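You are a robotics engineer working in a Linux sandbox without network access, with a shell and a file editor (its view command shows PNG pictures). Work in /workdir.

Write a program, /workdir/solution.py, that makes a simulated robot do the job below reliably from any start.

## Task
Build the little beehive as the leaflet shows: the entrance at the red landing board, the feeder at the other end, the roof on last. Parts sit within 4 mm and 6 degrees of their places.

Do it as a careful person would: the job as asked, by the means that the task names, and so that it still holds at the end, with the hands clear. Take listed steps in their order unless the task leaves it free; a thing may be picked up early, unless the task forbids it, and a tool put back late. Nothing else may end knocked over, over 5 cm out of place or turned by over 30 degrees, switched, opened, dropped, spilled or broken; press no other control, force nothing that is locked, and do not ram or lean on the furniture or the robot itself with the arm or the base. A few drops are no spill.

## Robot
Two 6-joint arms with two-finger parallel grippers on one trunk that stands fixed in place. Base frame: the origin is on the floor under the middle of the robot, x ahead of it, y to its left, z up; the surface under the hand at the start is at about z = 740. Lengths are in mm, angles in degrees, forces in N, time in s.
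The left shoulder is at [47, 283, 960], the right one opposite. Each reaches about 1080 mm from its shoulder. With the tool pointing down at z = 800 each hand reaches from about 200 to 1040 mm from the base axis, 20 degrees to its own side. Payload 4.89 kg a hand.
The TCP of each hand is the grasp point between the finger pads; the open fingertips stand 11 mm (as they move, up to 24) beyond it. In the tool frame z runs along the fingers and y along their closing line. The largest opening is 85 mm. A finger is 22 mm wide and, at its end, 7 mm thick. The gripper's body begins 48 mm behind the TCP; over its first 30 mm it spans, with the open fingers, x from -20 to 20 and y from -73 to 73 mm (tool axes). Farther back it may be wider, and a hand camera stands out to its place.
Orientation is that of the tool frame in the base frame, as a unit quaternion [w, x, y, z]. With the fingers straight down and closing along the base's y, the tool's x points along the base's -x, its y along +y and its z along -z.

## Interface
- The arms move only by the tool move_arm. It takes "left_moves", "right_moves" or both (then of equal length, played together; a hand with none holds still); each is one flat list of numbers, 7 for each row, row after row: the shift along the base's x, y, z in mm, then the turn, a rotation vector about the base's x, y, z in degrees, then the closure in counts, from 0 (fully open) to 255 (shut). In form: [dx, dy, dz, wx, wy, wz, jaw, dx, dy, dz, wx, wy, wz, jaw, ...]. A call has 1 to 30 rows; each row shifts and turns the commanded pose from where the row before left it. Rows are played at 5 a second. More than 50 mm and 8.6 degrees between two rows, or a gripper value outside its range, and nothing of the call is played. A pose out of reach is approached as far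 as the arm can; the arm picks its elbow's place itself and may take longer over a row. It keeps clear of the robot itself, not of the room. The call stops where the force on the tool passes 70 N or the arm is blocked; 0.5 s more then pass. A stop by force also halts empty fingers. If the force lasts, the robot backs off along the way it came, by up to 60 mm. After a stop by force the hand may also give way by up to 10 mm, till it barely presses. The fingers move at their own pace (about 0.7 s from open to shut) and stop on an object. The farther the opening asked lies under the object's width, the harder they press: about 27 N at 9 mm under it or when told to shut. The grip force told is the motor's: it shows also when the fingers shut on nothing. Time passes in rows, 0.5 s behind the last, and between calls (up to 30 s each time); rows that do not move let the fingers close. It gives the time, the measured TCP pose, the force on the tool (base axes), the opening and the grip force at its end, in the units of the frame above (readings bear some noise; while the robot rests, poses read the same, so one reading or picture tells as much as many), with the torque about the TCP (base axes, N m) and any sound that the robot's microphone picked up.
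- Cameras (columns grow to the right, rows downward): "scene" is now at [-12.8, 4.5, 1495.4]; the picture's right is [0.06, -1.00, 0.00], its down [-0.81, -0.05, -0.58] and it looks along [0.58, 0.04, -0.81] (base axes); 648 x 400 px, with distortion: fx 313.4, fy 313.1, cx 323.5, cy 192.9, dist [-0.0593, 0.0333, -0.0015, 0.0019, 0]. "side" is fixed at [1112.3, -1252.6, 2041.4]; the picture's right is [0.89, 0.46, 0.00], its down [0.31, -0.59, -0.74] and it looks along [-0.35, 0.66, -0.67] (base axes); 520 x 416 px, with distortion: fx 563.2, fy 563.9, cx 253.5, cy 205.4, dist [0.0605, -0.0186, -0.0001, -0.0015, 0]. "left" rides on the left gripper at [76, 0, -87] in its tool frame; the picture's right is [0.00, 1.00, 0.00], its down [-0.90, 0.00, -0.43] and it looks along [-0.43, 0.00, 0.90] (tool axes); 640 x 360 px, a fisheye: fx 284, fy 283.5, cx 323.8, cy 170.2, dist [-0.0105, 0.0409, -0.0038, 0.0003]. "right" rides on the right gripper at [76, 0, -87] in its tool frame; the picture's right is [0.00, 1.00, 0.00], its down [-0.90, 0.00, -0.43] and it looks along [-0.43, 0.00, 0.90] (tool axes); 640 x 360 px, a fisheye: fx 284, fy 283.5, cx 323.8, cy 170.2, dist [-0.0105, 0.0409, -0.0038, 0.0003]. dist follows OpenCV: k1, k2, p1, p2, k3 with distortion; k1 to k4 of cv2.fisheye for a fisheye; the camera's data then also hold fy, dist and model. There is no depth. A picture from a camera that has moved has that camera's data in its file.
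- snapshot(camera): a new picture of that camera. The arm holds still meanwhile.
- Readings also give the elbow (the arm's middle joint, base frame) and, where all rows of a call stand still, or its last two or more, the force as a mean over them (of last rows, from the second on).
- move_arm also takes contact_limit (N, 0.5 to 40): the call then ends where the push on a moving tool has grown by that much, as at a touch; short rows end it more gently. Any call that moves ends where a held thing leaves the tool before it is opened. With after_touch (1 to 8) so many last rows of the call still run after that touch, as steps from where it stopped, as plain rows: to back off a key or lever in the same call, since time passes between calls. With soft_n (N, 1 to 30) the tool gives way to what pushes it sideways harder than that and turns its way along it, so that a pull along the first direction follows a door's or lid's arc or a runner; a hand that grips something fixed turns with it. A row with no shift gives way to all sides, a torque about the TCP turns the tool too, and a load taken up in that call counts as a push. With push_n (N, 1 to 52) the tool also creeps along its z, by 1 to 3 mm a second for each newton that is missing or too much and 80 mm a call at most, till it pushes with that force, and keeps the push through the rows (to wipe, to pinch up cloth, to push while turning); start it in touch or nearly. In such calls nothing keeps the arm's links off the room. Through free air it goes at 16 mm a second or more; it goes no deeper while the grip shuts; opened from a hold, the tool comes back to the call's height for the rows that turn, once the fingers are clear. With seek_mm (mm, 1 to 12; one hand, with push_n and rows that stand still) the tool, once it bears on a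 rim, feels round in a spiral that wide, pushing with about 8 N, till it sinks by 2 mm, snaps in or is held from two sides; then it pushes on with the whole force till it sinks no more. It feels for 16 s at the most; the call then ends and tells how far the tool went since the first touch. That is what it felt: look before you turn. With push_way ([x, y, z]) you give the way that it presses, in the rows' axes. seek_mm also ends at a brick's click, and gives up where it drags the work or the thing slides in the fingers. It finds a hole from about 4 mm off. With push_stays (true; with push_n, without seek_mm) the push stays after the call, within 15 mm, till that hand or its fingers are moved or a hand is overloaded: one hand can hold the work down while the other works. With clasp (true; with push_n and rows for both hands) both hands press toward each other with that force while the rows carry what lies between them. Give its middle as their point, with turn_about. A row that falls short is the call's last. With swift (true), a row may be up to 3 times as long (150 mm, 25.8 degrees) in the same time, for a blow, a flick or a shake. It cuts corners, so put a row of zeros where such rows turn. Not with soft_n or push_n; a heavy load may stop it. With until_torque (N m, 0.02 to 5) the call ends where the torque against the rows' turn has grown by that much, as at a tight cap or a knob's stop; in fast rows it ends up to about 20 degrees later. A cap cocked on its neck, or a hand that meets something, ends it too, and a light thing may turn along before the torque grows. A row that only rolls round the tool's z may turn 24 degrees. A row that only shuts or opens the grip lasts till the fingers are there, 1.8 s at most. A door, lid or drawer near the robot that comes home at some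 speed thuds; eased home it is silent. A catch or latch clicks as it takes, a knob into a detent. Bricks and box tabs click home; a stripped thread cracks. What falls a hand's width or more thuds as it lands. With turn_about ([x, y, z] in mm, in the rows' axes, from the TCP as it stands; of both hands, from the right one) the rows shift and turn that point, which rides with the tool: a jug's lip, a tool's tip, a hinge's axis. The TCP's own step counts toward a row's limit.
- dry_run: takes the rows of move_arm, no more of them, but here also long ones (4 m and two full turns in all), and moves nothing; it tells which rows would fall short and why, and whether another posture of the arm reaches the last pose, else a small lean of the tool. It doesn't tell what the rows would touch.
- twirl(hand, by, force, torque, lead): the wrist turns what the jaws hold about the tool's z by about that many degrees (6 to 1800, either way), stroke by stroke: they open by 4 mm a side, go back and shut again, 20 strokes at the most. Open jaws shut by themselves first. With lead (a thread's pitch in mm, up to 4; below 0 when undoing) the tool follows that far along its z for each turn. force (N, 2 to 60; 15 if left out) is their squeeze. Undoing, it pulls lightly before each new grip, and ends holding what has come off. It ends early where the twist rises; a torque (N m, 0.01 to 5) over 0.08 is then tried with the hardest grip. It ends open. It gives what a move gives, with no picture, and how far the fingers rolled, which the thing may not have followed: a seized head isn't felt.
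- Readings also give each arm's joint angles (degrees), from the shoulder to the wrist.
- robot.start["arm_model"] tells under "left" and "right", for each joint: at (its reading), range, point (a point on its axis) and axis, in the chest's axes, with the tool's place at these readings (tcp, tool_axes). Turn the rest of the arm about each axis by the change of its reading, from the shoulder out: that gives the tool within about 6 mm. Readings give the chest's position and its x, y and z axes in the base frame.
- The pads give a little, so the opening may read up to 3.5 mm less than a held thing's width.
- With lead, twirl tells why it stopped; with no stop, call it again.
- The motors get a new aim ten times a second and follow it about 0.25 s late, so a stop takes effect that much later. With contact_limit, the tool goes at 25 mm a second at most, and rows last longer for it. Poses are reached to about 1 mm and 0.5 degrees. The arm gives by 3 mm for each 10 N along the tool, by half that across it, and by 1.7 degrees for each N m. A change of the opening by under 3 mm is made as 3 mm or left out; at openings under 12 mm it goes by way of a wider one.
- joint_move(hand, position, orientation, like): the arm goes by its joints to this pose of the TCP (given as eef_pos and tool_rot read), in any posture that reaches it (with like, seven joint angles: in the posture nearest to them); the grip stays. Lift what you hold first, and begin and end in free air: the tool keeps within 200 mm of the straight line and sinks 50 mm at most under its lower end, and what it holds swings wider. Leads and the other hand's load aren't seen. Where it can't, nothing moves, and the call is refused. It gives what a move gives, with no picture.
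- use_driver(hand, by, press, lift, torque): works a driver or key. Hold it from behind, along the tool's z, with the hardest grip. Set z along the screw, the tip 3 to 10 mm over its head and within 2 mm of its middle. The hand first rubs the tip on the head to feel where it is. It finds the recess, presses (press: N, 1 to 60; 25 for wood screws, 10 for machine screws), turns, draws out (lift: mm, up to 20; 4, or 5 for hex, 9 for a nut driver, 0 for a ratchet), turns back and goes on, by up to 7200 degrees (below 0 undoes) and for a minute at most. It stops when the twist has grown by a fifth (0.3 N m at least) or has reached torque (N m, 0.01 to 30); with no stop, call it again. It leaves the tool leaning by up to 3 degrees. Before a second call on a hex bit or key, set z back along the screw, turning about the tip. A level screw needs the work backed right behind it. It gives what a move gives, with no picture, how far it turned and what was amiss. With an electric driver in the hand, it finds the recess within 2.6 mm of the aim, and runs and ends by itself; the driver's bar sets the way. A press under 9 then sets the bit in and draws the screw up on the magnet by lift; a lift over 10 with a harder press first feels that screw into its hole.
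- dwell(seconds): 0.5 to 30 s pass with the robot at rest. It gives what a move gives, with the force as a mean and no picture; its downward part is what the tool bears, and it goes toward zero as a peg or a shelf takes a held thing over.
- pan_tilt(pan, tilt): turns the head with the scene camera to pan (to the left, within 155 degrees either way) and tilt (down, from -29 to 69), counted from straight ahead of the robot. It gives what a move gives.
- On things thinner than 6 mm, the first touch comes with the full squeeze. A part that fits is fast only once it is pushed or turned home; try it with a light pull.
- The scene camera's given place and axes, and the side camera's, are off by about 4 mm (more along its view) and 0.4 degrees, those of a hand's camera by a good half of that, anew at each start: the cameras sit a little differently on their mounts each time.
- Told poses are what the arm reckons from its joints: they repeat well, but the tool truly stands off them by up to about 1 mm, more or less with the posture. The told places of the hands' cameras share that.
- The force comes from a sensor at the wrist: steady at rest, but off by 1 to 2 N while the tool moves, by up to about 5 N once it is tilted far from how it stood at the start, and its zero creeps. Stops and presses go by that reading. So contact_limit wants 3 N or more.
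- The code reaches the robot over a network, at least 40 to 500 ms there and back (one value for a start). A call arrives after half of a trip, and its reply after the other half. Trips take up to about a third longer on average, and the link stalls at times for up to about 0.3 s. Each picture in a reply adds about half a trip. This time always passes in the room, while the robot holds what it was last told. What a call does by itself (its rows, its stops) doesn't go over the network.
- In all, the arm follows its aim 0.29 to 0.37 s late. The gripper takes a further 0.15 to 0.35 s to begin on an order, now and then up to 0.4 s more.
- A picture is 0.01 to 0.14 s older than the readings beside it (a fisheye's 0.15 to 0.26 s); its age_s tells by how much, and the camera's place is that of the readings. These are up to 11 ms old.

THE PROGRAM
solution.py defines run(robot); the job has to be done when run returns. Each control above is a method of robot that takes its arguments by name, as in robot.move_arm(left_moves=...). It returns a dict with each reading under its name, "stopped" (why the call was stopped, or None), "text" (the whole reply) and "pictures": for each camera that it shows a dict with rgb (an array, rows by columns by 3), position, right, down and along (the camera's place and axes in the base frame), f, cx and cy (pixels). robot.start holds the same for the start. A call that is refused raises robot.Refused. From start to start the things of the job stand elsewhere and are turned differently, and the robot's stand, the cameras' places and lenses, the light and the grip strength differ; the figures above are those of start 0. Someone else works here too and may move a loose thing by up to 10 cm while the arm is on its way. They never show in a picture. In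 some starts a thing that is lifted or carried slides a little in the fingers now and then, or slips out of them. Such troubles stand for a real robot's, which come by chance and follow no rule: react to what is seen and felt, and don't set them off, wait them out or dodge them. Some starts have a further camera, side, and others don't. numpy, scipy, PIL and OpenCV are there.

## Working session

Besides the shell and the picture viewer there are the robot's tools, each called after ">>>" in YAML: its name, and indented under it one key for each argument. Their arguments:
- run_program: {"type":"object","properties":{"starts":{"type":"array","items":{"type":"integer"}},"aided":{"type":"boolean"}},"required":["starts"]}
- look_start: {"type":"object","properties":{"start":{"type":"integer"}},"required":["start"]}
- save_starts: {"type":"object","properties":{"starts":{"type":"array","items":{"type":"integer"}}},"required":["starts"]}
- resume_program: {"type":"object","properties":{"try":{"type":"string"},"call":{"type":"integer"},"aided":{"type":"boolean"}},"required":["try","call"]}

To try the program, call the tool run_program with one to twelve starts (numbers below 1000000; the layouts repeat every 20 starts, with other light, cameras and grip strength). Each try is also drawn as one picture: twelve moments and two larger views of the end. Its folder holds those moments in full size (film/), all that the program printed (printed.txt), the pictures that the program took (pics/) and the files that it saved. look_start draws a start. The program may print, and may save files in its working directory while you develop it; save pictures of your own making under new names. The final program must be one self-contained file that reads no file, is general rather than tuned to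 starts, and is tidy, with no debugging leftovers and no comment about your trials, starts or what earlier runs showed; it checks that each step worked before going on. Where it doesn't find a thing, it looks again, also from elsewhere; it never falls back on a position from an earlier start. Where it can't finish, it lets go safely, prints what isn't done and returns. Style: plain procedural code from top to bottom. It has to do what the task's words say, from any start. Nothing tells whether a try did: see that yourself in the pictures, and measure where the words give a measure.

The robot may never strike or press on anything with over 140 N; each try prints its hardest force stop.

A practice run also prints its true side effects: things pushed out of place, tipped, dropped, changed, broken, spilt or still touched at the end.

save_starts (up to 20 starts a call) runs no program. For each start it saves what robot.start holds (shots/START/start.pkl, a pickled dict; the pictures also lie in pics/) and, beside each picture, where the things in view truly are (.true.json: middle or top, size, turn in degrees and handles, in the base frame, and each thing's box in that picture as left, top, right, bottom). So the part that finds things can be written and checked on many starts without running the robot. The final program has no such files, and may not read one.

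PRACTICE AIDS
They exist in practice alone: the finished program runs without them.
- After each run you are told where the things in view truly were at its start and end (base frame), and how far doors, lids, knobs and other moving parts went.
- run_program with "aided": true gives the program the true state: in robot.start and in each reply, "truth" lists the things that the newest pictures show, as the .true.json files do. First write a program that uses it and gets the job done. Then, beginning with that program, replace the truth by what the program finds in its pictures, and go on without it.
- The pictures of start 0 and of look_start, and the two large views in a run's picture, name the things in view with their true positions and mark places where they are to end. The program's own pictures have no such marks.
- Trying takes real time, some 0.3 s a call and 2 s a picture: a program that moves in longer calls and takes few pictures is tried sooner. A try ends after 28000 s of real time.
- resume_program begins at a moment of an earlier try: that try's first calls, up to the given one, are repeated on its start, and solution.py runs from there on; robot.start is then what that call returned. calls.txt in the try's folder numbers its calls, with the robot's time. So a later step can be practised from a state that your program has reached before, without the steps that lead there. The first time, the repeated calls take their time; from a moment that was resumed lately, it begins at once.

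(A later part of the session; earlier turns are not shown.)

```bash
cd /workdir; cat src/55_identify.py src/60_motion.py
```

```text
def centre_of(model):
    return (model["boxes"][:, :, 0].min(0) + model["boxes"][:, :, 1].max(0)) / 2


def corners_of(boxes):
    return np.vstack([boxes[:, (0, 1, 2), (i, j, k)] for i in (0, 1) for j in (0, 1) for k in (0, 1)])


def lying(kind, attitude):
    """The pose in which a part with this attitude just touches the table."""
    return shift(z=-apply(attitude, corners_of(MODELS[kind]["boxes"]))[:, 2].min()) @ attitude


def colour_share(thing, colour, views, others):
    """How much of what the views show of the thing's faces has its colour."""
    boxes, rng = thing["model"]["boxes"], np.random.default_rng(1)
    if thing["kind"] in ("frame", "roof"):
        boxes = boxes[:1]
    chosen = rng.choice(boxes, 150, p=np.ptp(boxes, axis=2).prod(1) / np.ptp(boxes, axis=2).prod(1).sum())
    inside = rng.uniform(chosen[:, :, 0], chosen[:, :, 1])
    if thing["kind"] == "roof":
        inside[:, 2] = boxes[0, 2, 1] - 1
    total, count = 0.0, 5.0
    for view in views:
        points = apply(pose_in(view, thing), inside)
        pixels = project(view, points)[None]
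        shown = sample(clear_mask(view), pixels)[0] > 0.9
        shown[shown] = ~hidden(view, points[shown], [t for t in others if t is not thing and t["kind"] != "table"])
        total, count = total + sample(colour_mask(view, colour), pixels)[0, shown].sum(), count + shown.sum()
    return total / count


def measure(thing, views, spread, others):
    """Fits a thing that stands on the bench; the spread is along and about level axes. Gives its support."""
    middle = apply(thing["pose"], centre_of(thing["model"]))
    pivot = inv(thing["pose"]) @ shift(*middle) @ turn(z=yaw_of(thing["pose"]))
    support = fit(thing, views, spread, others, pivot)
    share = colour_share(thing, KINDS[thing["kind"]][1], views, others)
    thing["match"] = support.mean() * min(1.0, share / 0.6) * min(1.0, len(support) / 20)
    return support


def nearest_views(views, point, count):
    """The views that show this point from closest by."""
    def remoteness(view):
        shown = sample(clear_mask(view), project(view, point)[None, None])[0, 0]
        return np.linalg.norm(eye_of(view)[:3, 3] - point) + 500 * (1 - shown)
    return sorted(views, key=remoteness)[:count]


def identify(kind, pose, views, others):
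    """The part at about this pose, turned as the views show it: a post by its grooves, an end wall by its rails."""
    spread = (2, 2, 2, 6, 6, 4) if kind == "slide" else (2, 2, 1.5, 0.3, 0.3, 0.01 if kind == "cork" else 3)
    variants = [make_thing(kind, pose @ turn(z=yaw)) for yaw in ((0, 90, 180, 270) if kind == "post" else (0,))]
    thing = max(variants, key=lambda variant: measure(variant, views, spread, others).mean())
    if kind == "plain wall":
        variants = [make_thing("rails", thing["pose"] @ turn(z=yaw)) for yaw in (0, 180)]
        supports = [fit(rails, views, (0.5, 0.5, 0.5, 0, 0, 0), others, search=False) for rails in variants]
        evidence = [(support - 0.27).sum() for support in supports]
        if max(evidence) > 25:
            thing.update(make_thing("entrance wall", variants[np.argmax(evidence)]["pose"]))
    return thing


def overlaps(thing, others):
    boxes = thing["model"]["boxes"]
    return any(separation(thing["pose"], boxes, other["pose"], other["model"]["boxes"], np.zeros(3))
               < (-12 if other["kind"] == "leaflet" else -4)
               for other in others if not other["hand"] and other["kind"] not in ("rack", "post rack"))


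def find(kind, views, rests, area, others, count=1):
    """Up to so many parts of a kind in the area that are none of the other things."""
    sought = "plain wall" if kind == "entrance wall" else kind
    candidates = []
    for rest in rests:
        poses = [pose for _, pose in proposals(views, MODELS[sought], KINDS[kind][1], rest, area, count + 6)]
        for pose in [pose for pose in poses if not overlaps(make_thing(sought, pose), others)][:count + 1]:
            candidates.append(identify(sought, pose, nearest_views(views, apply(pose, centre_of(MODELS[kind])), 5), others))
    found = []
    for thing in sorted(candidates, key=lambda thing: -thing["match"]):
        if thing["kind"] == kind and thing["match"] > 0.25 and not overlaps(thing, list(others) + found):
            found.append(thing)
    return found[:count]


def usual_rests(kind):
    rests = [shift(z=height) for height in KINDS[kind][2]]
    if kind == "slide":
        rests += [lying(kind, turn(x=tilt)) for tilt in (56.6, 38, 20)]
    return rests


def find_leaflet(views, area, others):
    """The leaflet, which leans back from the robot, as a list of one or none."""
    found = []
    for _, pose in proposals(views, MODELS["leaflet's foot"], "white", shift(z=3) @ turn(x=-30), area, 5):
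        leaflet = make_thing("leaflet", upright(pose) @ turn(z=180 * (pose[:2, 1] @ pose[:2, 3] < 0)) @ turn(x=-30))
        support = fit(leaflet, views, (8, 3, 2, 1, 0.1, 1), others).mean()
        found.append(dict(leaflet, match=support * colour_share(leaflet, "white", views, others)))
    return [leaflet for leaflet in sorted(found, key=lambda leaflet: -leaflet["match"])[:1] if leaflet["match"] > 0.15]


def racks_of(parts, table):
    """The racks, as boxes around the parts that stand in them."""
    return [dict(make_thing("rack", upright(part["pose"])), model=shape([], plain=KINDS[part["kind"]][3])) for part in parts
            if KINDS[part["kind"]][3] and abs(part["pose"][2, 3] - table - KINDS[part["kind"]][2][0]) < 4]


def find_post_rack(posts, views, others):
    """The rack of the posts, with the slide's holder at one end, as a list of one or none."""
    racks = [make_thing("post rack", upright(post["pose"]) @ shift(-x)) for post in posts[:1] for x in POST_SLOTS]
    for rack in racks:
        rack["match"] = fit(rack, nearest_views(views, rack["pose"][:3, 3], 5), (1, 1, 0.5, 0.01, 0.01, 1), others).mean()
    return sorted(racks, key=lambda rack: -rack["match"])[:1]


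# ---------------------------------------------------------------- moving the arms

HANDS = ("left", "right")
DOWN = turn(y=180)  # fingers down, the camera toward the robot
WIDEST = 85.3
STATE = {}  # the robot, its last reading, the openings last asked for, the hive and the hand at work
THINGS = []  # all that is known to be on the bench or in a hand


def call(name, **arguments):
    STATE["reading"] = getattr(STATE["robot"], name)(**arguments)
    return STATE["reading"]["stopped"]


def tool_pose(hand):
    w, x, y, z = STATE["reading"][hand + "_tool_rot"]
    pose = shift(*STATE["reading"][hand + "_eef_pos"])
    pose[:3, :3] = Rotation.from_quat([x, y, z, w]).as_matrix()
    return pose


def felt(hand):
    return vec(*STATE["reading"][hand + "_wrist_force"])


def grip_width(hand):
    return STATE["reading"][hand + "_grip_width"]


def arm_posture(hand, joints):
    """The tool's pose, and the joints' points and axes, at these joint angles."""
    model, chest = STATE["robot"].start["arm_model"][hand], STATE["chest"]
    pose, points, axes = chest, [], []
    for angle, at, point, axis in zip(joints, model["at"], np.array(model["point"]), np.array(model["axis"])):
        points.append(apply(pose, point))
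        axes.append(pose[:3, :3] @ axis)
        pose = pose @ shift(*point) @ turn(*(axis * (angle - at))) @ shift(*-point)
    tool = shift(*model["tcp"])
    tool[:3, :3] = Rotation.from_matrix(np.transpose(model["tool_axes"])).as_matrix()
    return pose @ tool, np.array(points), np.array(axes)


def joints_for(hand, goal):
    """The joint angles that give this tool pose in the arm's usual posture, or None."""
    model = STATE["robot"].start["arm_model"][hand]
    joints = vec(*model["at"])
    for _ in range(25):
        tool, points, axes = arm_posture(hand, joints)
        miss = np.r_[goal[:3, 3] - tool[:3, 3], 300 * (goal[:3, 2] - tool[:3, 2])]
        if np.linalg.norm(miss) < 0.3:
            about = axes[-1] @ np.cross(tool[:3, 0], goal[:3, 0])
            joints[-1] = wrap(joints[-1] + np.degrees(np.arctan2(about, tool[:3, 0] @ goal[:3, 0])))
            return joints
        slopes = np.c_[np.cross(axes, tool[:3, 3] - points), 300 * np.cross(axes, tool[:3, 2])][:-1]
        step = np.degrees(np.linalg.solve(slopes @ slopes.T + 25 * np.eye(len(slopes)), slopes @ miss))
        joints[:-1] += step / max(1, np.abs(step).max() / 20)
    return None


def can_reach(hand, goal):
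    joints = joints_for(hand, goal)
    if joints is None:
        return False
    low, high = np.transpose(STATE["robot"].start["arm_model"][hand]["range"])
    return bool((((joints > low + 1.5) & (joints < high - 1.5)) | (low == high)).all())


def route(hand, start, goal, step=40.0):
    """Poses along a straight line, eased at both ends. Large turns go the way that the wrist's range allows."""
    way, spin = goal[:3, 3] - start[:3, 3], step_of(goal @ inv(start))[3:]
    parts = np.linspace(0, 1, 41)
    turns = [turn(*(spin * part)) @ start for part in parts]
    first, last = (joints_for(hand, pose) if np.linalg.norm(spin) > 10 else None for pose in (start, goal))
    if first is not None and last is not None:
        turns = [arm_posture(hand, first + (last - first) * part)[0] for part in parts]
    turns = Rotation.from_matrix([pose[:3, :3] for pose in [start] + turns[1:-1] + [goal]])
    angle = np.degrees((turns[1:] * turns[:-1].inv()).magnitude()).max() * (len(parts) - 1)
    count = int(np.ceil(max(np.linalg.norm(way) / step, angle / 7.5, 1e-6)))
    pace = np.r_[0.5, np.ones(count), 0.4] if count > 1 else np.ones(1)
    along = np.minimum(np.cumsum(pace) / pace.sum(), 1)
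    poses = [shift(*(start[:3, 3] + way * part)) for part in along]
    for pose, axes in zip(poses, Slerp(parts, turns)(along).as_matrix()):
        pose[:3, :3] = axes
    return poses


def rows_through(hand, poses):
    """The argument of move_arm or dry_run that takes the tool from where it is through these poses."""
    jaw = np.clip(round(255 * (1 - STATE["opening"][hand] / WIDEST)), 0, 255)
    rows = [np.r_[after[:3, 3] - before[:3, 3], step_of(after @ inv(before))[3:], jaw]
            for before, after in zip([tool_pose(hand)] + poses, poses)]
    return {hand + "_moves": np.ravel(rows).tolist()}


def play(hand, poses, opening=None, **options):
    """Moves the tool through these poses, one for each row. Gives the reason if it didn't get there."""
    if opening is not None:
        STATE["opening"][hand] = opening
    for first in range(0, len(poses), 30):
        stretch = poses[first:first + 30]
        stopped = call("move_arm", **rows_through(hand, stretch), **options)
        if stopped or distance(tool_pose(hand), stretch[-1]) > 4:
            return stopped or "fell short"
    return None


def move(hand, goals, step=40.0, rest=0, opening=None, **options):
    """Moves straight from goal to goal, then rests for so many rows."""
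    poses = [tool_pose(hand)]
    for goal in goals:
        if np.abs(step_of(inv(poses[-1]) @ goal)).max() > 0.01:
            poses += route(hand, poses[-1], goal, step)
    return play(hand, poses[1:] + poses[-1:] * rest, opening, **options)


def set_jaws(hand, opening):
    move(hand, [], rest=4, opening=opening)


def held_by(hand):
    return next((thing for thing in THINGS if thing["hand"] == hand), None)


def clearance(pose, boxes, things, sweep=(0, 0, 0), enough=30.0):
    """The least gap between boxes at a pose, moving by the sweep, and the things that stand on the bench."""
    sweep, least = vec(*sweep), enough
    radius = np.linalg.norm(np.abs(boxes).max((0, 2))) + np.linalg.norm(sweep) / 2
    for thing in things:
        others = thing["model"]["boxes"]
        if not thing["hand"] and depth_outside(others, apply(inv(thing["pose"]), [pose[:3, 3] + sweep / 2]))[0] < radius + least:
            least = min(least, separation(pose, boxes, thing["pose"], others, sweep))
    return least


def room_around(hand, pose, sweep=(0, 0, 0)):
    """The least gap between the bench's things and the hand with its load."""
    gap, load = clearance(pose, hand_boxes(grip_width(hand)), THINGS, sweep), held_by(hand)
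    return min(gap, clearance(pose @ load["pose"], load["model"]["boxes"], THINGS, sweep)) if load else gap


def at_height(pose, z):
    return shift(z=z - pose[2, 3]) @ pose


def travel(hand, goal, opening=None, rest=3):
    """Goes up, across and down to the goal, high enough to clear all that is known."""
    start = tool_pose(hand)
    across = route(hand, start, goal, 25)
    for height in max(start[2, 3], goal[2, 3]) + np.arange(0, 300, 20):
        if all(room_around(hand, at_height(pose, height)) > 20 for pose in across):
            break
    return move(hand, [at_height(start, height), at_height(goal, height), goal], 45, rest, opening)


def way_is_clear(hand, start, end):
    """Asks the robot whether the hand gets to the start and on to the end without meeting a limit or the robot itself."""
    poses, height = [tool_pose(hand)], max(start[2, 3], end[2, 3]) + 150
    for goal in (at_height(poses[0], height), at_height(start, height), start,
                 at_height(start, height), at_height(end, height), end):
        poses += route(hand, poses[-1], goal)[::-8][::-1]
    return "fall short" not in STATE["robot"].dry_run(**rows_through(hand, poses[1:]))["text"]


def look(hand):
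    """A view from the camera of a hand at rest."""
    picture = STATE["robot"].snapshot(camera=hand)["pictures"][hand]
    return make_view(hand, picture, STATE["reading"][hand + "_eef_pos"], grip_width(hand))


def begin(robot):
    start = robot.start
    chest = shift(*start["chest position"]) if "chest position" in start else shift(z=960)
    STATE.update(robot=robot, reading=start, chest=chest, working=None, opening={hand: WIDEST for hand in HANDS})
    THINGS.clear()
    for camera in MOUNT:
        MOUNT[camera] = np.eye(4)
```

```bash
cd /workdir; cat src/70_plan.py src/75_survey.py
```

```text
# ---------------------------------------------------------------- choosing the hand, the part and the grip

LUG_SEAT = WALL_HEIGHT - NOTCH_DEPTH
STEPS = ([("post", shift(i * HALF_LENGTH, j * HALF_WIDTH) @ turn(z=90 * k)) for k, (i, j) in enumerate(CORNERS)]
         + [("side wall", shift(y=s * HALF_WIDTH)) for s in (-1, 1)]
         + [("plain wall", shift(-HALF_LENGTH) @ turn(z=90)), ("entrance wall", shift(HALF_LENGTH) @ turn(z=90)),
            ("slide", shift(HALF_LENGTH + 7.5) @ turn(z=90)), ("feeder", shift(NOTCHES[0], 0, LUG_SEAT - 85) @ turn(z=90))]
         + [("frame", shift(NOTCHES[k], 0, LUG_SEAT - 83) @ turn(z=90)) for k in (5, 1, 2, 3, 4)]
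         + [("crown board", shift(z=WALL_HEIGHT)), ("cork", shift(z=WALL_HEIGHT - 0.5)), ("roof", shift(z=WALL_HEIGHT - 6.5))])

# For each kind: the height over its seat at which it begins to engage, and the turns that leave it the same.
FITS = {"post": (16, (0,)), "side wall": (110, (0, 180)), "plain wall": (110, (0, 180)), "entrance wall": (110, (0,)),
        "slide": (32, (0,)), "feeder": (NOTCH_DEPTH, (0, 180)), "frame": (NOTCH_DEPTH, (0, 180)),
        "crown board": (9, (0, 180)), "cork": (8.5, (0, 90, 180, 270)), "roof": (30, (0, 180))}
RELEASE = 4.5  # how much wider than a part the fingers open to let it go
BACK = 45.0  # how far behind a grip the hand stands to look at it


def make_grip(point, depth, width, play, yaw, tilt=0.0, drop=0.0, cost=0.0):
    """A hold on a part: the pads meet it over this depth round the point, and come in with play on each side of its
    width. With drop, the part is let go that far over its seat, because the fingers have no room lower down."""
    pads = shift(*point) @ turn(z=yaw) @ turn(y=tilt) @ DOWN
    return {"pads": pads, "pose": pads @ shift(z=depth / 2 - tip_reach(width)), "depth": depth, "width": width,
            "opening": width + 2 * play, "drop": drop, "cost": cost}


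def grips_of(kind):
    if kind == "post":
        return [make_grip((0, 0, 96), 28, 28, 7, yaw) for yaw in (0, 90, 180, 270)]
    if kind == "slide":
        return [make_grip((0, -16.5, 38.5), 15, 14, 3.5, 90, -tilt, cost=tilt / 20) for tilt in (11, 14, 17, 20)]
    if kind == "feeder":
        return [make_grip((0, s * 10.5, 82), 24, 3, 2.8, yaw) for s in (-1, 1) for yaw in (0, 180)]
    if kind == "frame":
        return [make_grip((0, 0, 92 - depth / 2), depth, 16, 3, yaw, drop=drop, cost=drop)
                for depth, drop in ((18, 0), (10.5, 5.5)) for yaw in (0, 180)]
    if kind == "crown board":
        return [make_grip((s * 52, 0, 17), 14 - abs(tilt) / 3, 14, 7, yaw, tilt, cost=abs(tilt) / 5)
                for s in (-1, 1) for yaw in (90, 270) for tilt in (0, -15, 15)]
    if kind == "cork":
        return [make_grip((0, 0, 17), 11, 38, 6, yaw, tilt, cost=abs(tilt) / 10)
                for yaw in range(0, 360, 30) for tilt in (0, 20)]
    if kind == "roof":
        return [make_grip((0, 0, 49), 19 - abs(tilt) / 3, 20, 7, yaw, tilt, cost=abs(tilt) / 5)
                for yaw in (0, 180) for tilt in (0, -15, 15)]
    return [make_grip((0, 0, 96), 28, 10, 6, yaw) for yaw in (0, 180)]


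def edge_grips():
    """Holds on the slide's side edges, from behind: for a slide that lies where its tab can't be gripped."""
    return [make_grip((0, 0, height), 13, 50, 3.5, yaw, side * lean, drop, cost=lean / 30 + drop / 10)
            for height, drop in ((33, 3), (24, 9)) for yaw, side in ((90, 1), (270, -1))
            for lean in (0, 15, 30, 45, 57, 70)]


def loose_parts(kind):
    return [thing for thing in THINGS if thing["kind"] == kind and not thing["hand"]]


def all_but(part):
    return [thing for thing in THINGS if thing is not part]


def side_of(hand):
    return 1 if hand == "left" else -1


def free_hands():
    return [hand for hand in HANDS if not held_by(hand)]


def awkwardness(pose, opening, obstacles):
    """The cost of bringing the hand to this pose: infinite without room, else growing with narrowness and wrist turn."""
    boxes = hand_boxes(opening)
    gap = min(clearance(pose, boxes, obstacles, -BACK * pose[:3, 2]), clearance(pose, boxes, obstacles, (0, 0, 200)))
    return 12 / (gap + 1) + np.linalg.norm(step_of(pose @ inv(DOWN))[3:]) / 180 if gap > 0.3 else np.inf


def crossing(hand, pose):
    """The cost of having the hand's wrist on the other arm's side."""
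    return max(0, -side_of(hand) * apply(pose, (0, 0, -250))[1] / 150) ** 2


def choose(parts, grips, base, seats, obstacles, burden=None):
    """The easiest way to bring one of the parts to one of the seats on the base: hand, part, grip and seat, or None.
    That hand becomes the working one. The burden is a further cost for each hand."""
    options = []
    for grip in grips:
        ends = [base["pose"] @ seat @ shift(z=grip["drop"]) @ grip["pose"] for seat in seats]
        end_costs = [awkwardness(end, grip["width"] + RELEASE, obstacles) for end in ends]
        for part in parts:
            start = part["pose"] @ grip["pose"]
            cost = grip["cost"] + awkwardness(start, grip["opening"], all_but(part))
            for hand in free_hands():
                bother = (burden[hand] if burden else hand != STATE["working"]) + 10 * part.get("missed by", []).count(hand)
                options += [(cost + end_cost + bother + crossing(hand, start) + crossing(hand, end),
                             (hand, part, grip, seat), (start, end)) for seat, end, end_cost in zip(seats, ends, end_costs)]
    for cost, option, poses in sorted(options, key=lambda entry: entry[0]):
        hand = option[0]
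        if cost < np.inf and all(can_reach(hand, shift(z=up) @ pose) for pose in poses for up in (0, 150)):
            take_over(hand)
            if way_is_clear(hand, *poses):
                return option
    return None


# ---------------------------------------------------------------- surveying the bench

def table_height():
    return STATE["hive"]["pose"][2, 3] - FLOOR_HEIGHT


def over_hive(x, y, z):
    return shift(*(STATE["hive"]["pose"][:3, 3] + vec(x, y, z)))


def park(hand):
    travel(hand, shift(430, side_of(hand) * 600, table_height() + 340) @ DOWN, rest=0)


def take_over(hand):
    """Makes this hand the working one; the other moves aside."""
    if STATE["working"] not in (hand, None):
        park(STATE["working"])
    STATE["working"] = hand


def looks_from(hand, poses):
    take_over(hand)
    views = []
    for pose in poses:
        if can_reach(hand, pose) and room_around(hand, pose) > 15 and not travel(hand, pose, WIDEST):
            views.append(look(hand))
    return views


def find_floor(views, area, model):
    """The floor board, with what stands on it, found by its red landing board."""
    found = []
    for _, pose in proposals(views, MODELS["landing board"], "red", shift(z=FLOOR_HEIGHT), area, 2):
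        for yaw in (0, 180):
            hive = dict(make_thing("floor", pose @ turn(z=yaw) @ shift(-153.1)), model=model)
            found.append((fit(hive, views, (6, 6, 0.1, 0.01, 0.01, 3)).mean(), hive))
    support, hive = max(found, key=lambda entry: entry[0], default=(0, None))
    return hive if support > 0.2 else None


def first_sight():
    """Finds the floor board with the head's camera, turning the head if need be."""
    picture = STATE["robot"].start["pictures"]["scene"]
    for pan, tilt in ((0, 55), (25, 50), (-25, 50), (0, 40), (0, 68)):
        hive = find_floor([make_view("scene", picture)], ((150, 1000), (-600, 600), 740), MODELS["floor"])
        if hive:
            return hive
        call("pan_tilt", pan=pan, tilt=tilt)
        picture = STATE["robot"].snapshot(camera="scene")["pictures"]["scene"]
    return None


def bench_poses(hand, turned=0):
    places = ((-110, 340), (70, 340), (70, 100), (-110, 100))
    return [over_hive(x, side_of(hand) * y, 310) @ turn(z=turned * side_of(hand)) @ DOWN for x, y in places]


def bench_area():
    x, y = STATE["hive"]["pose"][:2, 3]
    return (x - 260, x + 330), (y - 580, y + 580), table_height()


def survey():
    """Calibrates the hand cameras on the floor board and finds the leaflet, the parts and their racks."""
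    hive, views = STATE["hive"], {}
    for hand in HANDS:
        move(hand, [at_height(tool_pose(hand), max(tool_pose(hand)[2, 3], hive["pose"][2, 3] + 310))])
        park(hand)
    for hand in HANDS[::-1]:
        side = side_of(hand)
        close = [over_hive(0, 0, 170) @ turn(z=yaw) @ turn(y=tilt) @ DOWN
                 for yaw, tilt in ((side * 90, 0), (side * 90, 25), (0, 20), (-side * 90, 25), (-side * 90, 0))]
        views[hand] = looks_from(hand, bench_poses(hand) + close)
        fit(hive, views[hand], (8, 8, 3, 0.01, 0.01, 1.5))
        calibrate(views[hand], [hive])
        hive.update({"pose": upright(hive["pose"]), "measured by": hand})
    THINGS.append(make_thing("table", shift(z=table_height())))
    views = [view for hand in HANDS for view in views[hand][:4] + views[hand][5:8:2]]
    THINGS.extend(find_leaflet(views, bench_area(), THINGS))
    for kind, (count, *_) in KINDS.items():
        parts = find(kind, views, usual_rests(kind), bench_area(), THINGS, count)
        THINGS.extend(parts + racks_of(parts, table_height()))
    THINGS.extend(find_post_rack(loose_parts("post"), views, THINGS))


def search_for(kind, last_seen=None):
    """Looks for one more part of a kind, first near where it was last seen, then all over the bench."""
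    def found_in(area):
        parts = find(kind, views, usual_rests(kind), area, THINGS)
        THINGS.extend(parts)
        return bool(parts)

    hands, views = sorted(free_hands(), key=lambda hand: hand != STATE["working"]), []
    if last_seen is not None:
        x, y = last_seen[:2, 3]
        above = at_height(shift(max(x, STATE["hive"]["pose"][0, 3] - 110), y), table_height() + 320)
        views += looks_from(hands[0], [above @ turn(z=yaw) @ DOWN for yaw in (70, 0, -70)])
        if found_in(((x - 200, x + 200), (y - 200, y + 200), table_height())):
            return True
    for turned in (0, 60):
        for hand in hands:
            views += looks_from(hand, bench_poses(hand, turned))
        if found_in(bench_area()):
            return True
    return False


def measure_hive(hand):
    """Each arm reckons its poses a little differently, so the hand measures the hive for itself."""
    hive = STATE["hive"]
    height = max(hive["model"]["boxes"][:, 2].max() + 90, 170)
    views = looks_from(hand, [over_hive(0, 0, height) @ turn(z=yaw) @ DOWN for yaw in (90, -90)])
    if fit(hive, views, (1.5, 1.5, 0.7, 0.01, 0.01, 0.3), THINGS).mean() < 0.25:
        hive.update(find_floor(views, bench_area(), hive["model"]) or {})
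    hive["measured by"] = hand
```

```bash
cd /workdir; cat src/80_job.py; cat dev/tail.py
```

```text
# ---------------------------------------------------------------- taking and fitting a part

TRIALS = ((0, 0), (0, 0), (1.5, 0), (-1.5, 0), (0, 1.5), (0, -1.5), (3, 0), (-3, 0),
          (1.5, 1.5), (-1.5, -1.5), (1.5, -1.5), (-1.5, 1.5))  # offsets of the tries at a seat, across and along the pads


def level_spread(kind, shifts, height, lean, yaw):
    return shifts, shifts, height, lean, lean, 0.01 if kind == "cork" else yaw


def is_holding(hand, grip):
    return max(grip["width"] - 4.5, 0.5) < grip_width(hand) < grip["width"] + 3


def lose(part):
    """Forgets a part that is no longer where it was, and looks for it again."""
    last_seen = tool_pose(part["hand"]) @ part["pose"] if part["hand"] else part["pose"]
    THINGS[:] = all_but(part)
    search_for(part["kind"], last_seen)


def take(hand, part, grip):
    """Looks at the part from close by, grips it and lifts it. True if it is held."""
    if travel(hand, part["pose"] @ grip["pose"] @ shift(z=-BACK), WIDEST):
        part.setdefault("missed by", []).append(hand)
        return False
    lean = 2 if lean_of(part["pose"]) > 5 else 0.1
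    measure(part, [look(hand)], level_spread(part["kind"], 1.5, 0.3, lean, 1), THINGS)
    if part["match"] > 0.25:
        goal = part["pose"] @ grip["pose"]
        set_jaws(hand, grip["opening"])
        if not (move(hand, [goal @ shift(z=-grip["depth"] - 4)], rest=2) or move(hand, [goal], 4, 2, contact_limit=6)):
            x, _, z = (inv(tool_pose(hand)) @ goal)[:3, 3]
            set_jaws(hand, 0)
            if is_holding(hand, grip):
                part.update(hand=hand, grip=grip, home=part["pose"], pose=shift(x, 0, z) @ inv(grip["pose"]))
                move(hand, [shift(z=25) @ tool_pose(hand)], 10, 1)
                return True
            set_jaws(hand, grip["opening"])
        move(hand, [goal @ shift(z=-BACK)], 15)
    lose(part)
    return False


def adjust(base, view):
    """Corrects the pose of the hive or of a rack a little, if the view shows it well."""
    trial = dict(base)
    if fit(trial, [view], (1.2, 1.2, 0.1, 0.01, 0.01, 0.3), [trial] + all_but(base)).mean() > 0.3:
        base["pose"] = trial["pose"]


def best_fit(thing, poses, view, spread, pivot):
    """The support and the pose of the best among the fits that begin at these poses."""
    trials = [dict(thing, pose=pose) for pose in poses]
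    supports = [fit(trial, [view], spread, all_but(thing), pivot).mean() for trial in trials]
    return max(supports), trials[np.argmax(supports)]["pose"]


def measure_held(part, view):
    """Measures the part in the fingers. It lies as it was gripped, unless the view clearly shows that it has slid
    down or swung about the pads."""
    pads = view["tool"] @ inv(part["grip"]["pose"]) @ part["grip"]["pads"]
    pads = inv(view["tool"]) @ shift(*pads[:3, 3]) @ turn(z=yaw_of(pads @ turn(z=90)) - 90)
    pivot = inv(part["pose"]) @ pads
    support, pose = best_fit(part, [part["pose"]], view, (0.3, 0.3, 0.4, 0.15, 0.3, 0.2), pivot)
    slid = [pads @ shift(z=-way) @ inv(pivot) for way in np.arange(3, part["grip"]["depth"] - 1, 4)]
    slid_support, slid_pose = best_fit(part, slid, view, (0.3, 0.3, 1.2, 0.15, 0.4, 0.2), pivot)
    if slid_support > support + 0.07:
        support, pose = slid_support, slid_pose
    if support < 0.3:
        swung = [pads @ turn(y=angle) @ inv(pivot) for angle in range(-36, 37, 4)]
        swung_support, swung_pose = best_fit(part, swung, view, (1.5, 0.4, 3, 0.4, 1.5, 0.4), pivot)
        if swung_support > support + 0.15:
            support, pose = swung_support, swung_pose
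    part["pose"] = pose
    return support


def sight(part, base):
    """Measures the part in the fingers and the base below it. False if the part is gone."""
    if not is_holding(part["hand"], part["grip"]):
        return False
    view = look(part["hand"])
    measure_held(part, view)
    adjust(base, view)
    return True


def height_over(part, base, seat):
    return (inv(base["pose"] @ seat) @ tool_pose(part["hand"]) @ part["pose"])[2, 3]


def lower(part, base, seat, entry):
    """Brings the held part over its seat and lowers it there by feel. True once it is home."""
    def tool_at(height, off=0.0):
        return base["pose"] @ seat @ shift(0, -off, height) @ inv(part["pose"])

    hand, drop = part["hand"], part["grip"]["drop"]
    off_wall = 12 if part["kind"] == "slide" and base is STATE["hive"] else 0
    top = base["model"]["boxes"][:, 2].max() - seat[2, 3] - part["model"]["boxes"][:, 2].min()
    if top > entry + 15:
        travel(hand, tool_at(top + 22, off_wall))
        if not sight(part, base):
            return False
    else:
        travel(hand, tool_at(top + 25, off_wall), rest=0)
    for across, along in TRIALS:
        move(hand, [tool_at(entry + 12, off_wall / 2)], 10, 3, contact_limit=8)
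        if not sight(part, base):
            return False
        closing = unit(tool_at(0)[:3, 1] * vec(1, 1, 0))
        offset = shift(*(along * closing + across * np.cross(closing, (0, 0, 1))))
        move(hand, [offset @ tool_at(entry + 4)], 4, 2, contact_limit=8)
        poses, end = [tool_pose(hand)], drop or -3
        for height, step in ((entry - 5, 1.5), (min(3, entry - 5), 5), (end, 1.5)):
            poses += route(hand, poses[-1], offset @ tool_at(max(height, end)), step)
        play(hand, poses[1:], contact_limit=10)
        height = height_over(part, base, seat)
        if height < max(drop + 2.5, min(entry / 2, 14)):
            return True
        move(hand, [shift(z=max(entry + 18 - height, 3)) @ tool_pose(hand)], 10)
    return False


def let_go(part):
    hand = part["hand"]
    part.update(hand=None, pose=tool_pose(hand) @ part["pose"])
    set_jaws(hand, part["grip"]["width"] + RELEASE)
    move(hand, [tool_pose(hand) @ shift(z=-BACK)], 10)
    set_jaws(hand, WIDEST)


def put_back(part):
    """Sets a part that doesn't go in down where it was taken from."""
    hand, home = part["hand"], part["home"] @ inv(part["pose"])
    move(hand, [shift(z=30) @ tool_pose(hand)], 10)
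    travel(hand, shift(z=100) @ home)
    move(hand, [shift(z=-2) @ home], 3, contact_limit=6)
    let_go(part)


def sits(hand, part, base, seat):
    """Checks in a picture that the part is in its place."""
    view = look(hand)
    part["pose"] = base["pose"] @ seat
    adjust(base, view)
    part["pose"] = base["pose"] @ seat
    measure(part, [view], level_spread(part["kind"], 1, 1.5, 0.7, 1), THINGS)
    miss = step_of(inv(base["pose"] @ seat) @ part["pose"])
    return part["match"] > 0.2 and np.linalg.norm(miss[:3]) < 3.5 and np.linalg.norm(miss[3:]) < 4


def deliver(part, base, seat, entry):
    """Fits the held part into its seat, lets go and checks it. True if it sits there."""
    hand = part["hand"]
    take_over(hand)
    if lower(part, base, seat, entry):
        let_go(part)
        if sits(hand, part, base, seat):
            return True
        if part["match"] <= 0.2:
            lose(part)
    elif is_holding(hand, part["grip"]):
        put_back(part)
    else:
        lose(part)
    return False


def join_hive(part, seat):
    """Makes the seated part a piece of the hive's model."""
    hive, model = STATE["hive"], part["model"]
    ends = np.stack([apply(seat, model["boxes"][:, :, i]) for i in (0, 1)], 2)
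    edges = np.c_[apply(seat, model["edges"][:, :3]), model["edges"][:, 3:] @ seat[:3, :3].T]
    hive["model"] = {"boxes": np.vstack([hive["model"]["boxes"], np.sort(ends, 2)]),
                     "edges": np.vstack([hive["model"]["edges"], edges])}
    THINGS[:] = all_but(part)


# ---------------------------------------------------------------- the job

def lying_slides():
    return [slide for slide in loose_parts("slide") if lean_of(slide["pose"]) > 10]


def pick_up_slide():
    """A lying slide can only be taken by its edges. Takes it so, on its way to the holder where it will stand."""
    for rack in loose_parts("post rack"):
        for _ in range(3):
            obstacles = [thing for thing in THINGS if thing["kind"] not in ("post", "slide")]
            burden = {hand: sum(crossing(other, post["pose"]) for post in loose_parts("post"))
                      for hand, other in (HANDS, HANDS[::-1])}
            option = choose(lying_slides(), edge_grips(), rack, [turn(z=90), turn(z=-90)], obstacles, burden)
            if option:
                hand, slide, grip, slide["seat"] = option
                take(hand, slide, grip)


def stand_slide():
    """Stands a slide that is held by its edges in its holder."""
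    for slide in [thing for thing in THINGS if thing["hand"]]:
        deliver(slide, loose_parts("post rack")[0], slide["seat"], 20)


def fit_part(kind, seat):
    """Fits a part of this kind into its seat in the hive, trying anew after each mishap. True if it sits there."""
    hive, (entry, turns) = STATE["hive"], FITS[kind]
    for _ in range(6):
        if kind == "slide":
            pick_up_slide()
        if kind != "post":
            stand_slide()
        if not loose_parts(kind) and not search_for(kind):
            return False
        parts = loose_parts(kind)
        parts = [part for part in parts if distance(part["pose"], hive["pose"] @ seat) < 60] or parts
        obstacles = [thing for thing in THINGS if thing["kind"] != kind]
        option = choose(parts, grips_of(kind), hive, [seat @ turn(z=yaw) for yaw in turns], obstacles)
        if not option:
            lose(parts[0])
            continue
        hand, part, grip, turned_seat = option
        if hive["measured by"] != hand:
            measure_hive(hand)
        if take(hand, part, grip) and deliver(part, hive, turned_seat, entry):
            join_hive(part, turned_seat)
            return True
    return False


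def build_hive():
    """Works through the leaflet's steps. Gives those that are left undone."""
    STATE["hive"] = first_sight()
    if not STATE["hive"]:
        return STEPS
    THINGS.append(STATE["hive"])
    survey()
    pick_up_slide()
    done = 0
    while done < len(STEPS) and fit_part(*STEPS[done]):
        done += 1
    for part in [thing for thing in THINGS if thing["hand"]]:
        take_over(part["hand"])
        put_back(part)
    park(STATE["working"])
    return STEPS[done:]


def run(robot):
    begin(robot)
    left = build_hive()
    print("Not fitted: " + ", ".join(kind for kind, _ in left) if left else "The hive is built.")


# ---- development hooks
import pickle as _pk, time as _time, traceback as _tb
np.set_printoptions(suppress=True, precision=2, linewidth=170)
def fmt(T): return np.round(np.r_[T[:3, 3], Rotation.from_matrix(T[:3, :3]).as_euler('xyz', degrees=True)], 1).tolist()
def _r(v, n=1): return np.round(np.array(v, float), n).tolist()
_LOG = open('log.txt', 'a'); _D = [0]; _N = [0]; _C = [0]; _T0 = _time.time()
def log(*a): print('%6.1f' % STATE.get('reading', {}).get('clock', 0), ' ' * _D[0], *a, file=_LOG, flush=True)
_look = look
_TR = [None]
def look(hand):
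    r = STATE["robot"].snapshot(camera=hand); _TR[0] = r.get('truth')
    v = make_view(hand, r["pictures"][hand], STATE["reading"][hand + "_eef_pos"], grip_width(hand)); _C[0] += 1
    _N[0] += 1
    keep = {k: v[k] for k in ('camera', 'told', 'tool', 'opening', 'focal', 'centre', 'dist', 'fisheye')}
    _pk.dump(dict(view=keep, png=cv2.imencode('.png', v['raw'])[1], mount=dict(MOUNT), things=[{k: t[k] for k in t if k != 'model' or t['model'] is not MODELS.get(t['kind'])} for t in THINGS], clock=STATE['reading'].get('clock'), truth=_TR[0]), open('view%03d.pkl' % _N[0], 'wb'))
    v['n'] = _N[0]
    p = held_by(hand); x = ''
    if p and _TR[0]:
        P = tool_pose(hand) @ p['pose']; c = apply(P, centre_of(p['model'])); t = min(_TR[0], key=lambda t: np.linalg.norm(c - t['centre']))
        x = 'TRUE %s off %s yaw %s tilt %s' % (t['name'], _r(t['centre'] - c), _r(wrap(t['yaw'] - yaw_of(P))), t['tilt'])
    log('LOOK', _N[0], hand, x)
    return v
_make_view = make_view
def make_view(camera, picture, *a, **k):
    v = _make_view(camera, picture, *a, **k); v['raw'] = picture['rgb']; return v
_call = call; _A = [None]
def call(name, **a):
    for h in HANDS:
        if h + '_moves' in a:
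            _A[0] = tool_pose(h)
            for r in np.reshape(a[h + '_moves'], (-1, 7)):
                p = _A[0][:3, 3] + r[:3]; _A[0] = turn(*r[3:6]) @ _A[0]; _A[0][:3, 3] = p
    st = _call(name, **a); _C[0] += 1
    for h in HANDS:
        if h + '_moves' in a:
            R = STATE['reading']; T = tool_pose(h); A = _A[0]
            log('.', _C[0], h[0], len(a[h + '_moves']) // 7, 'cl%s' % a['contact_limit'] if 'contact_limit' in a else '', _r(T[:3, 3]), 'err', _r(T[:3, 3] - A[:3, 3]), _r(step_of(T @ inv(A))[3:]), 'F', _r(felt(h)), _r(R[h + '_ft_torque'], 2), 'w', _r(grip_width(h)), _r(R[h + '_grip_force'], 0),
                ('STOP ' + str(st).replace('the force on the tool changed by as much as was asked; the commanded pose now lies on the', '').replace('stopped in ', '')[:(30 if 'as was asked' in str(st) else 300)]) if st else ('SHORT ' + R['text'][R['text'].find('out of reach'):][:200].replace('\n', ' ') if 'out of reach' in R['text'] else ''), *[l[:200] for l in R['text'].split('\n') if 'sound' in l.lower() or 'hear' in l.lower()])
    return st
_fit = fit
def fit(thing, views, spread, others=(), pivot=np.eye(4), search=True):
    p = thing['pose']; s = _fit(thing, views, spread, others, pivot, search)
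    if not _Q[0]: log('fit', thing['kind'], thing['hand'] or '', 'd', _r(step_of(inv(p @ pivot) @ thing['pose'] @ pivot), 2), 'sup %.2f n %d' % (s.mean(), len(s)), fmt(thing['pose']))
    return s
_Q = [0]
def _short(x):
    if isinstance(x, dict): return x.get('kind', 'view') + (str(fmt(x['pose'])) + ('m%.2f' % x['match'] if 'match' in x else '') if 'kind' in x else '') if 'width' not in x else 'grip' + str(fmt(x['pose']))
    if isinstance(x, np.ndarray): return str(fmt(x)) if x.shape == (4, 4) else str(_r(x)) if x.size < 8 else 'array'
    if isinstance(x, (list, tuple)): return '(' + ', '.join(_short(i) for i in x[:6]) + ')'
    if isinstance(x, float): return '%.2f' % x
    return str(x)
def _wrap(name, quiet=False, args=True):
    if name not in globals(): return
    f = globals()[name]
    def g(*a, **k):
        log('>', name, _short(a[:3]) if args else ''); _D[0] += 1; _Q[0] += quiet
        try: r = f(*a, **k)
        finally: _D[0] -= 1; _Q[0] -= quiet
        log('<', name, _short(r), *([_short(a[1])] if name in ('sits', 'take') else []))
        return r
    globals()[name] = g
for _n in 'fit_part take lower let_go sits park survey search_for lose put_back measure_hive deliver sight'.split(): _wrap(_n)
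for _n in 'find find_leaflet find_floor find_post_rack'.split(): _wrap(_n, True, False)
_wrap('choose', args=False)
_wic = way_is_clear
def way_is_clear(*a):
    r = _wic(*a); _C[0] += 1
    if not r: log('DRY-F', a[0], fmt(a[1]), fmt(a[2]))
    return r
_ho = height_over
def height_over(*a):
    r = _ho(*a); log('height %.2f' % r); return r
_run = run
def run(robot):
    try: _run(robot)
    except Exception: log(_tb.format_exc()); raise
    finally: log('END real %.0f cpu %.0f' % (_time.time() - _T0, _time.process_time()))
```

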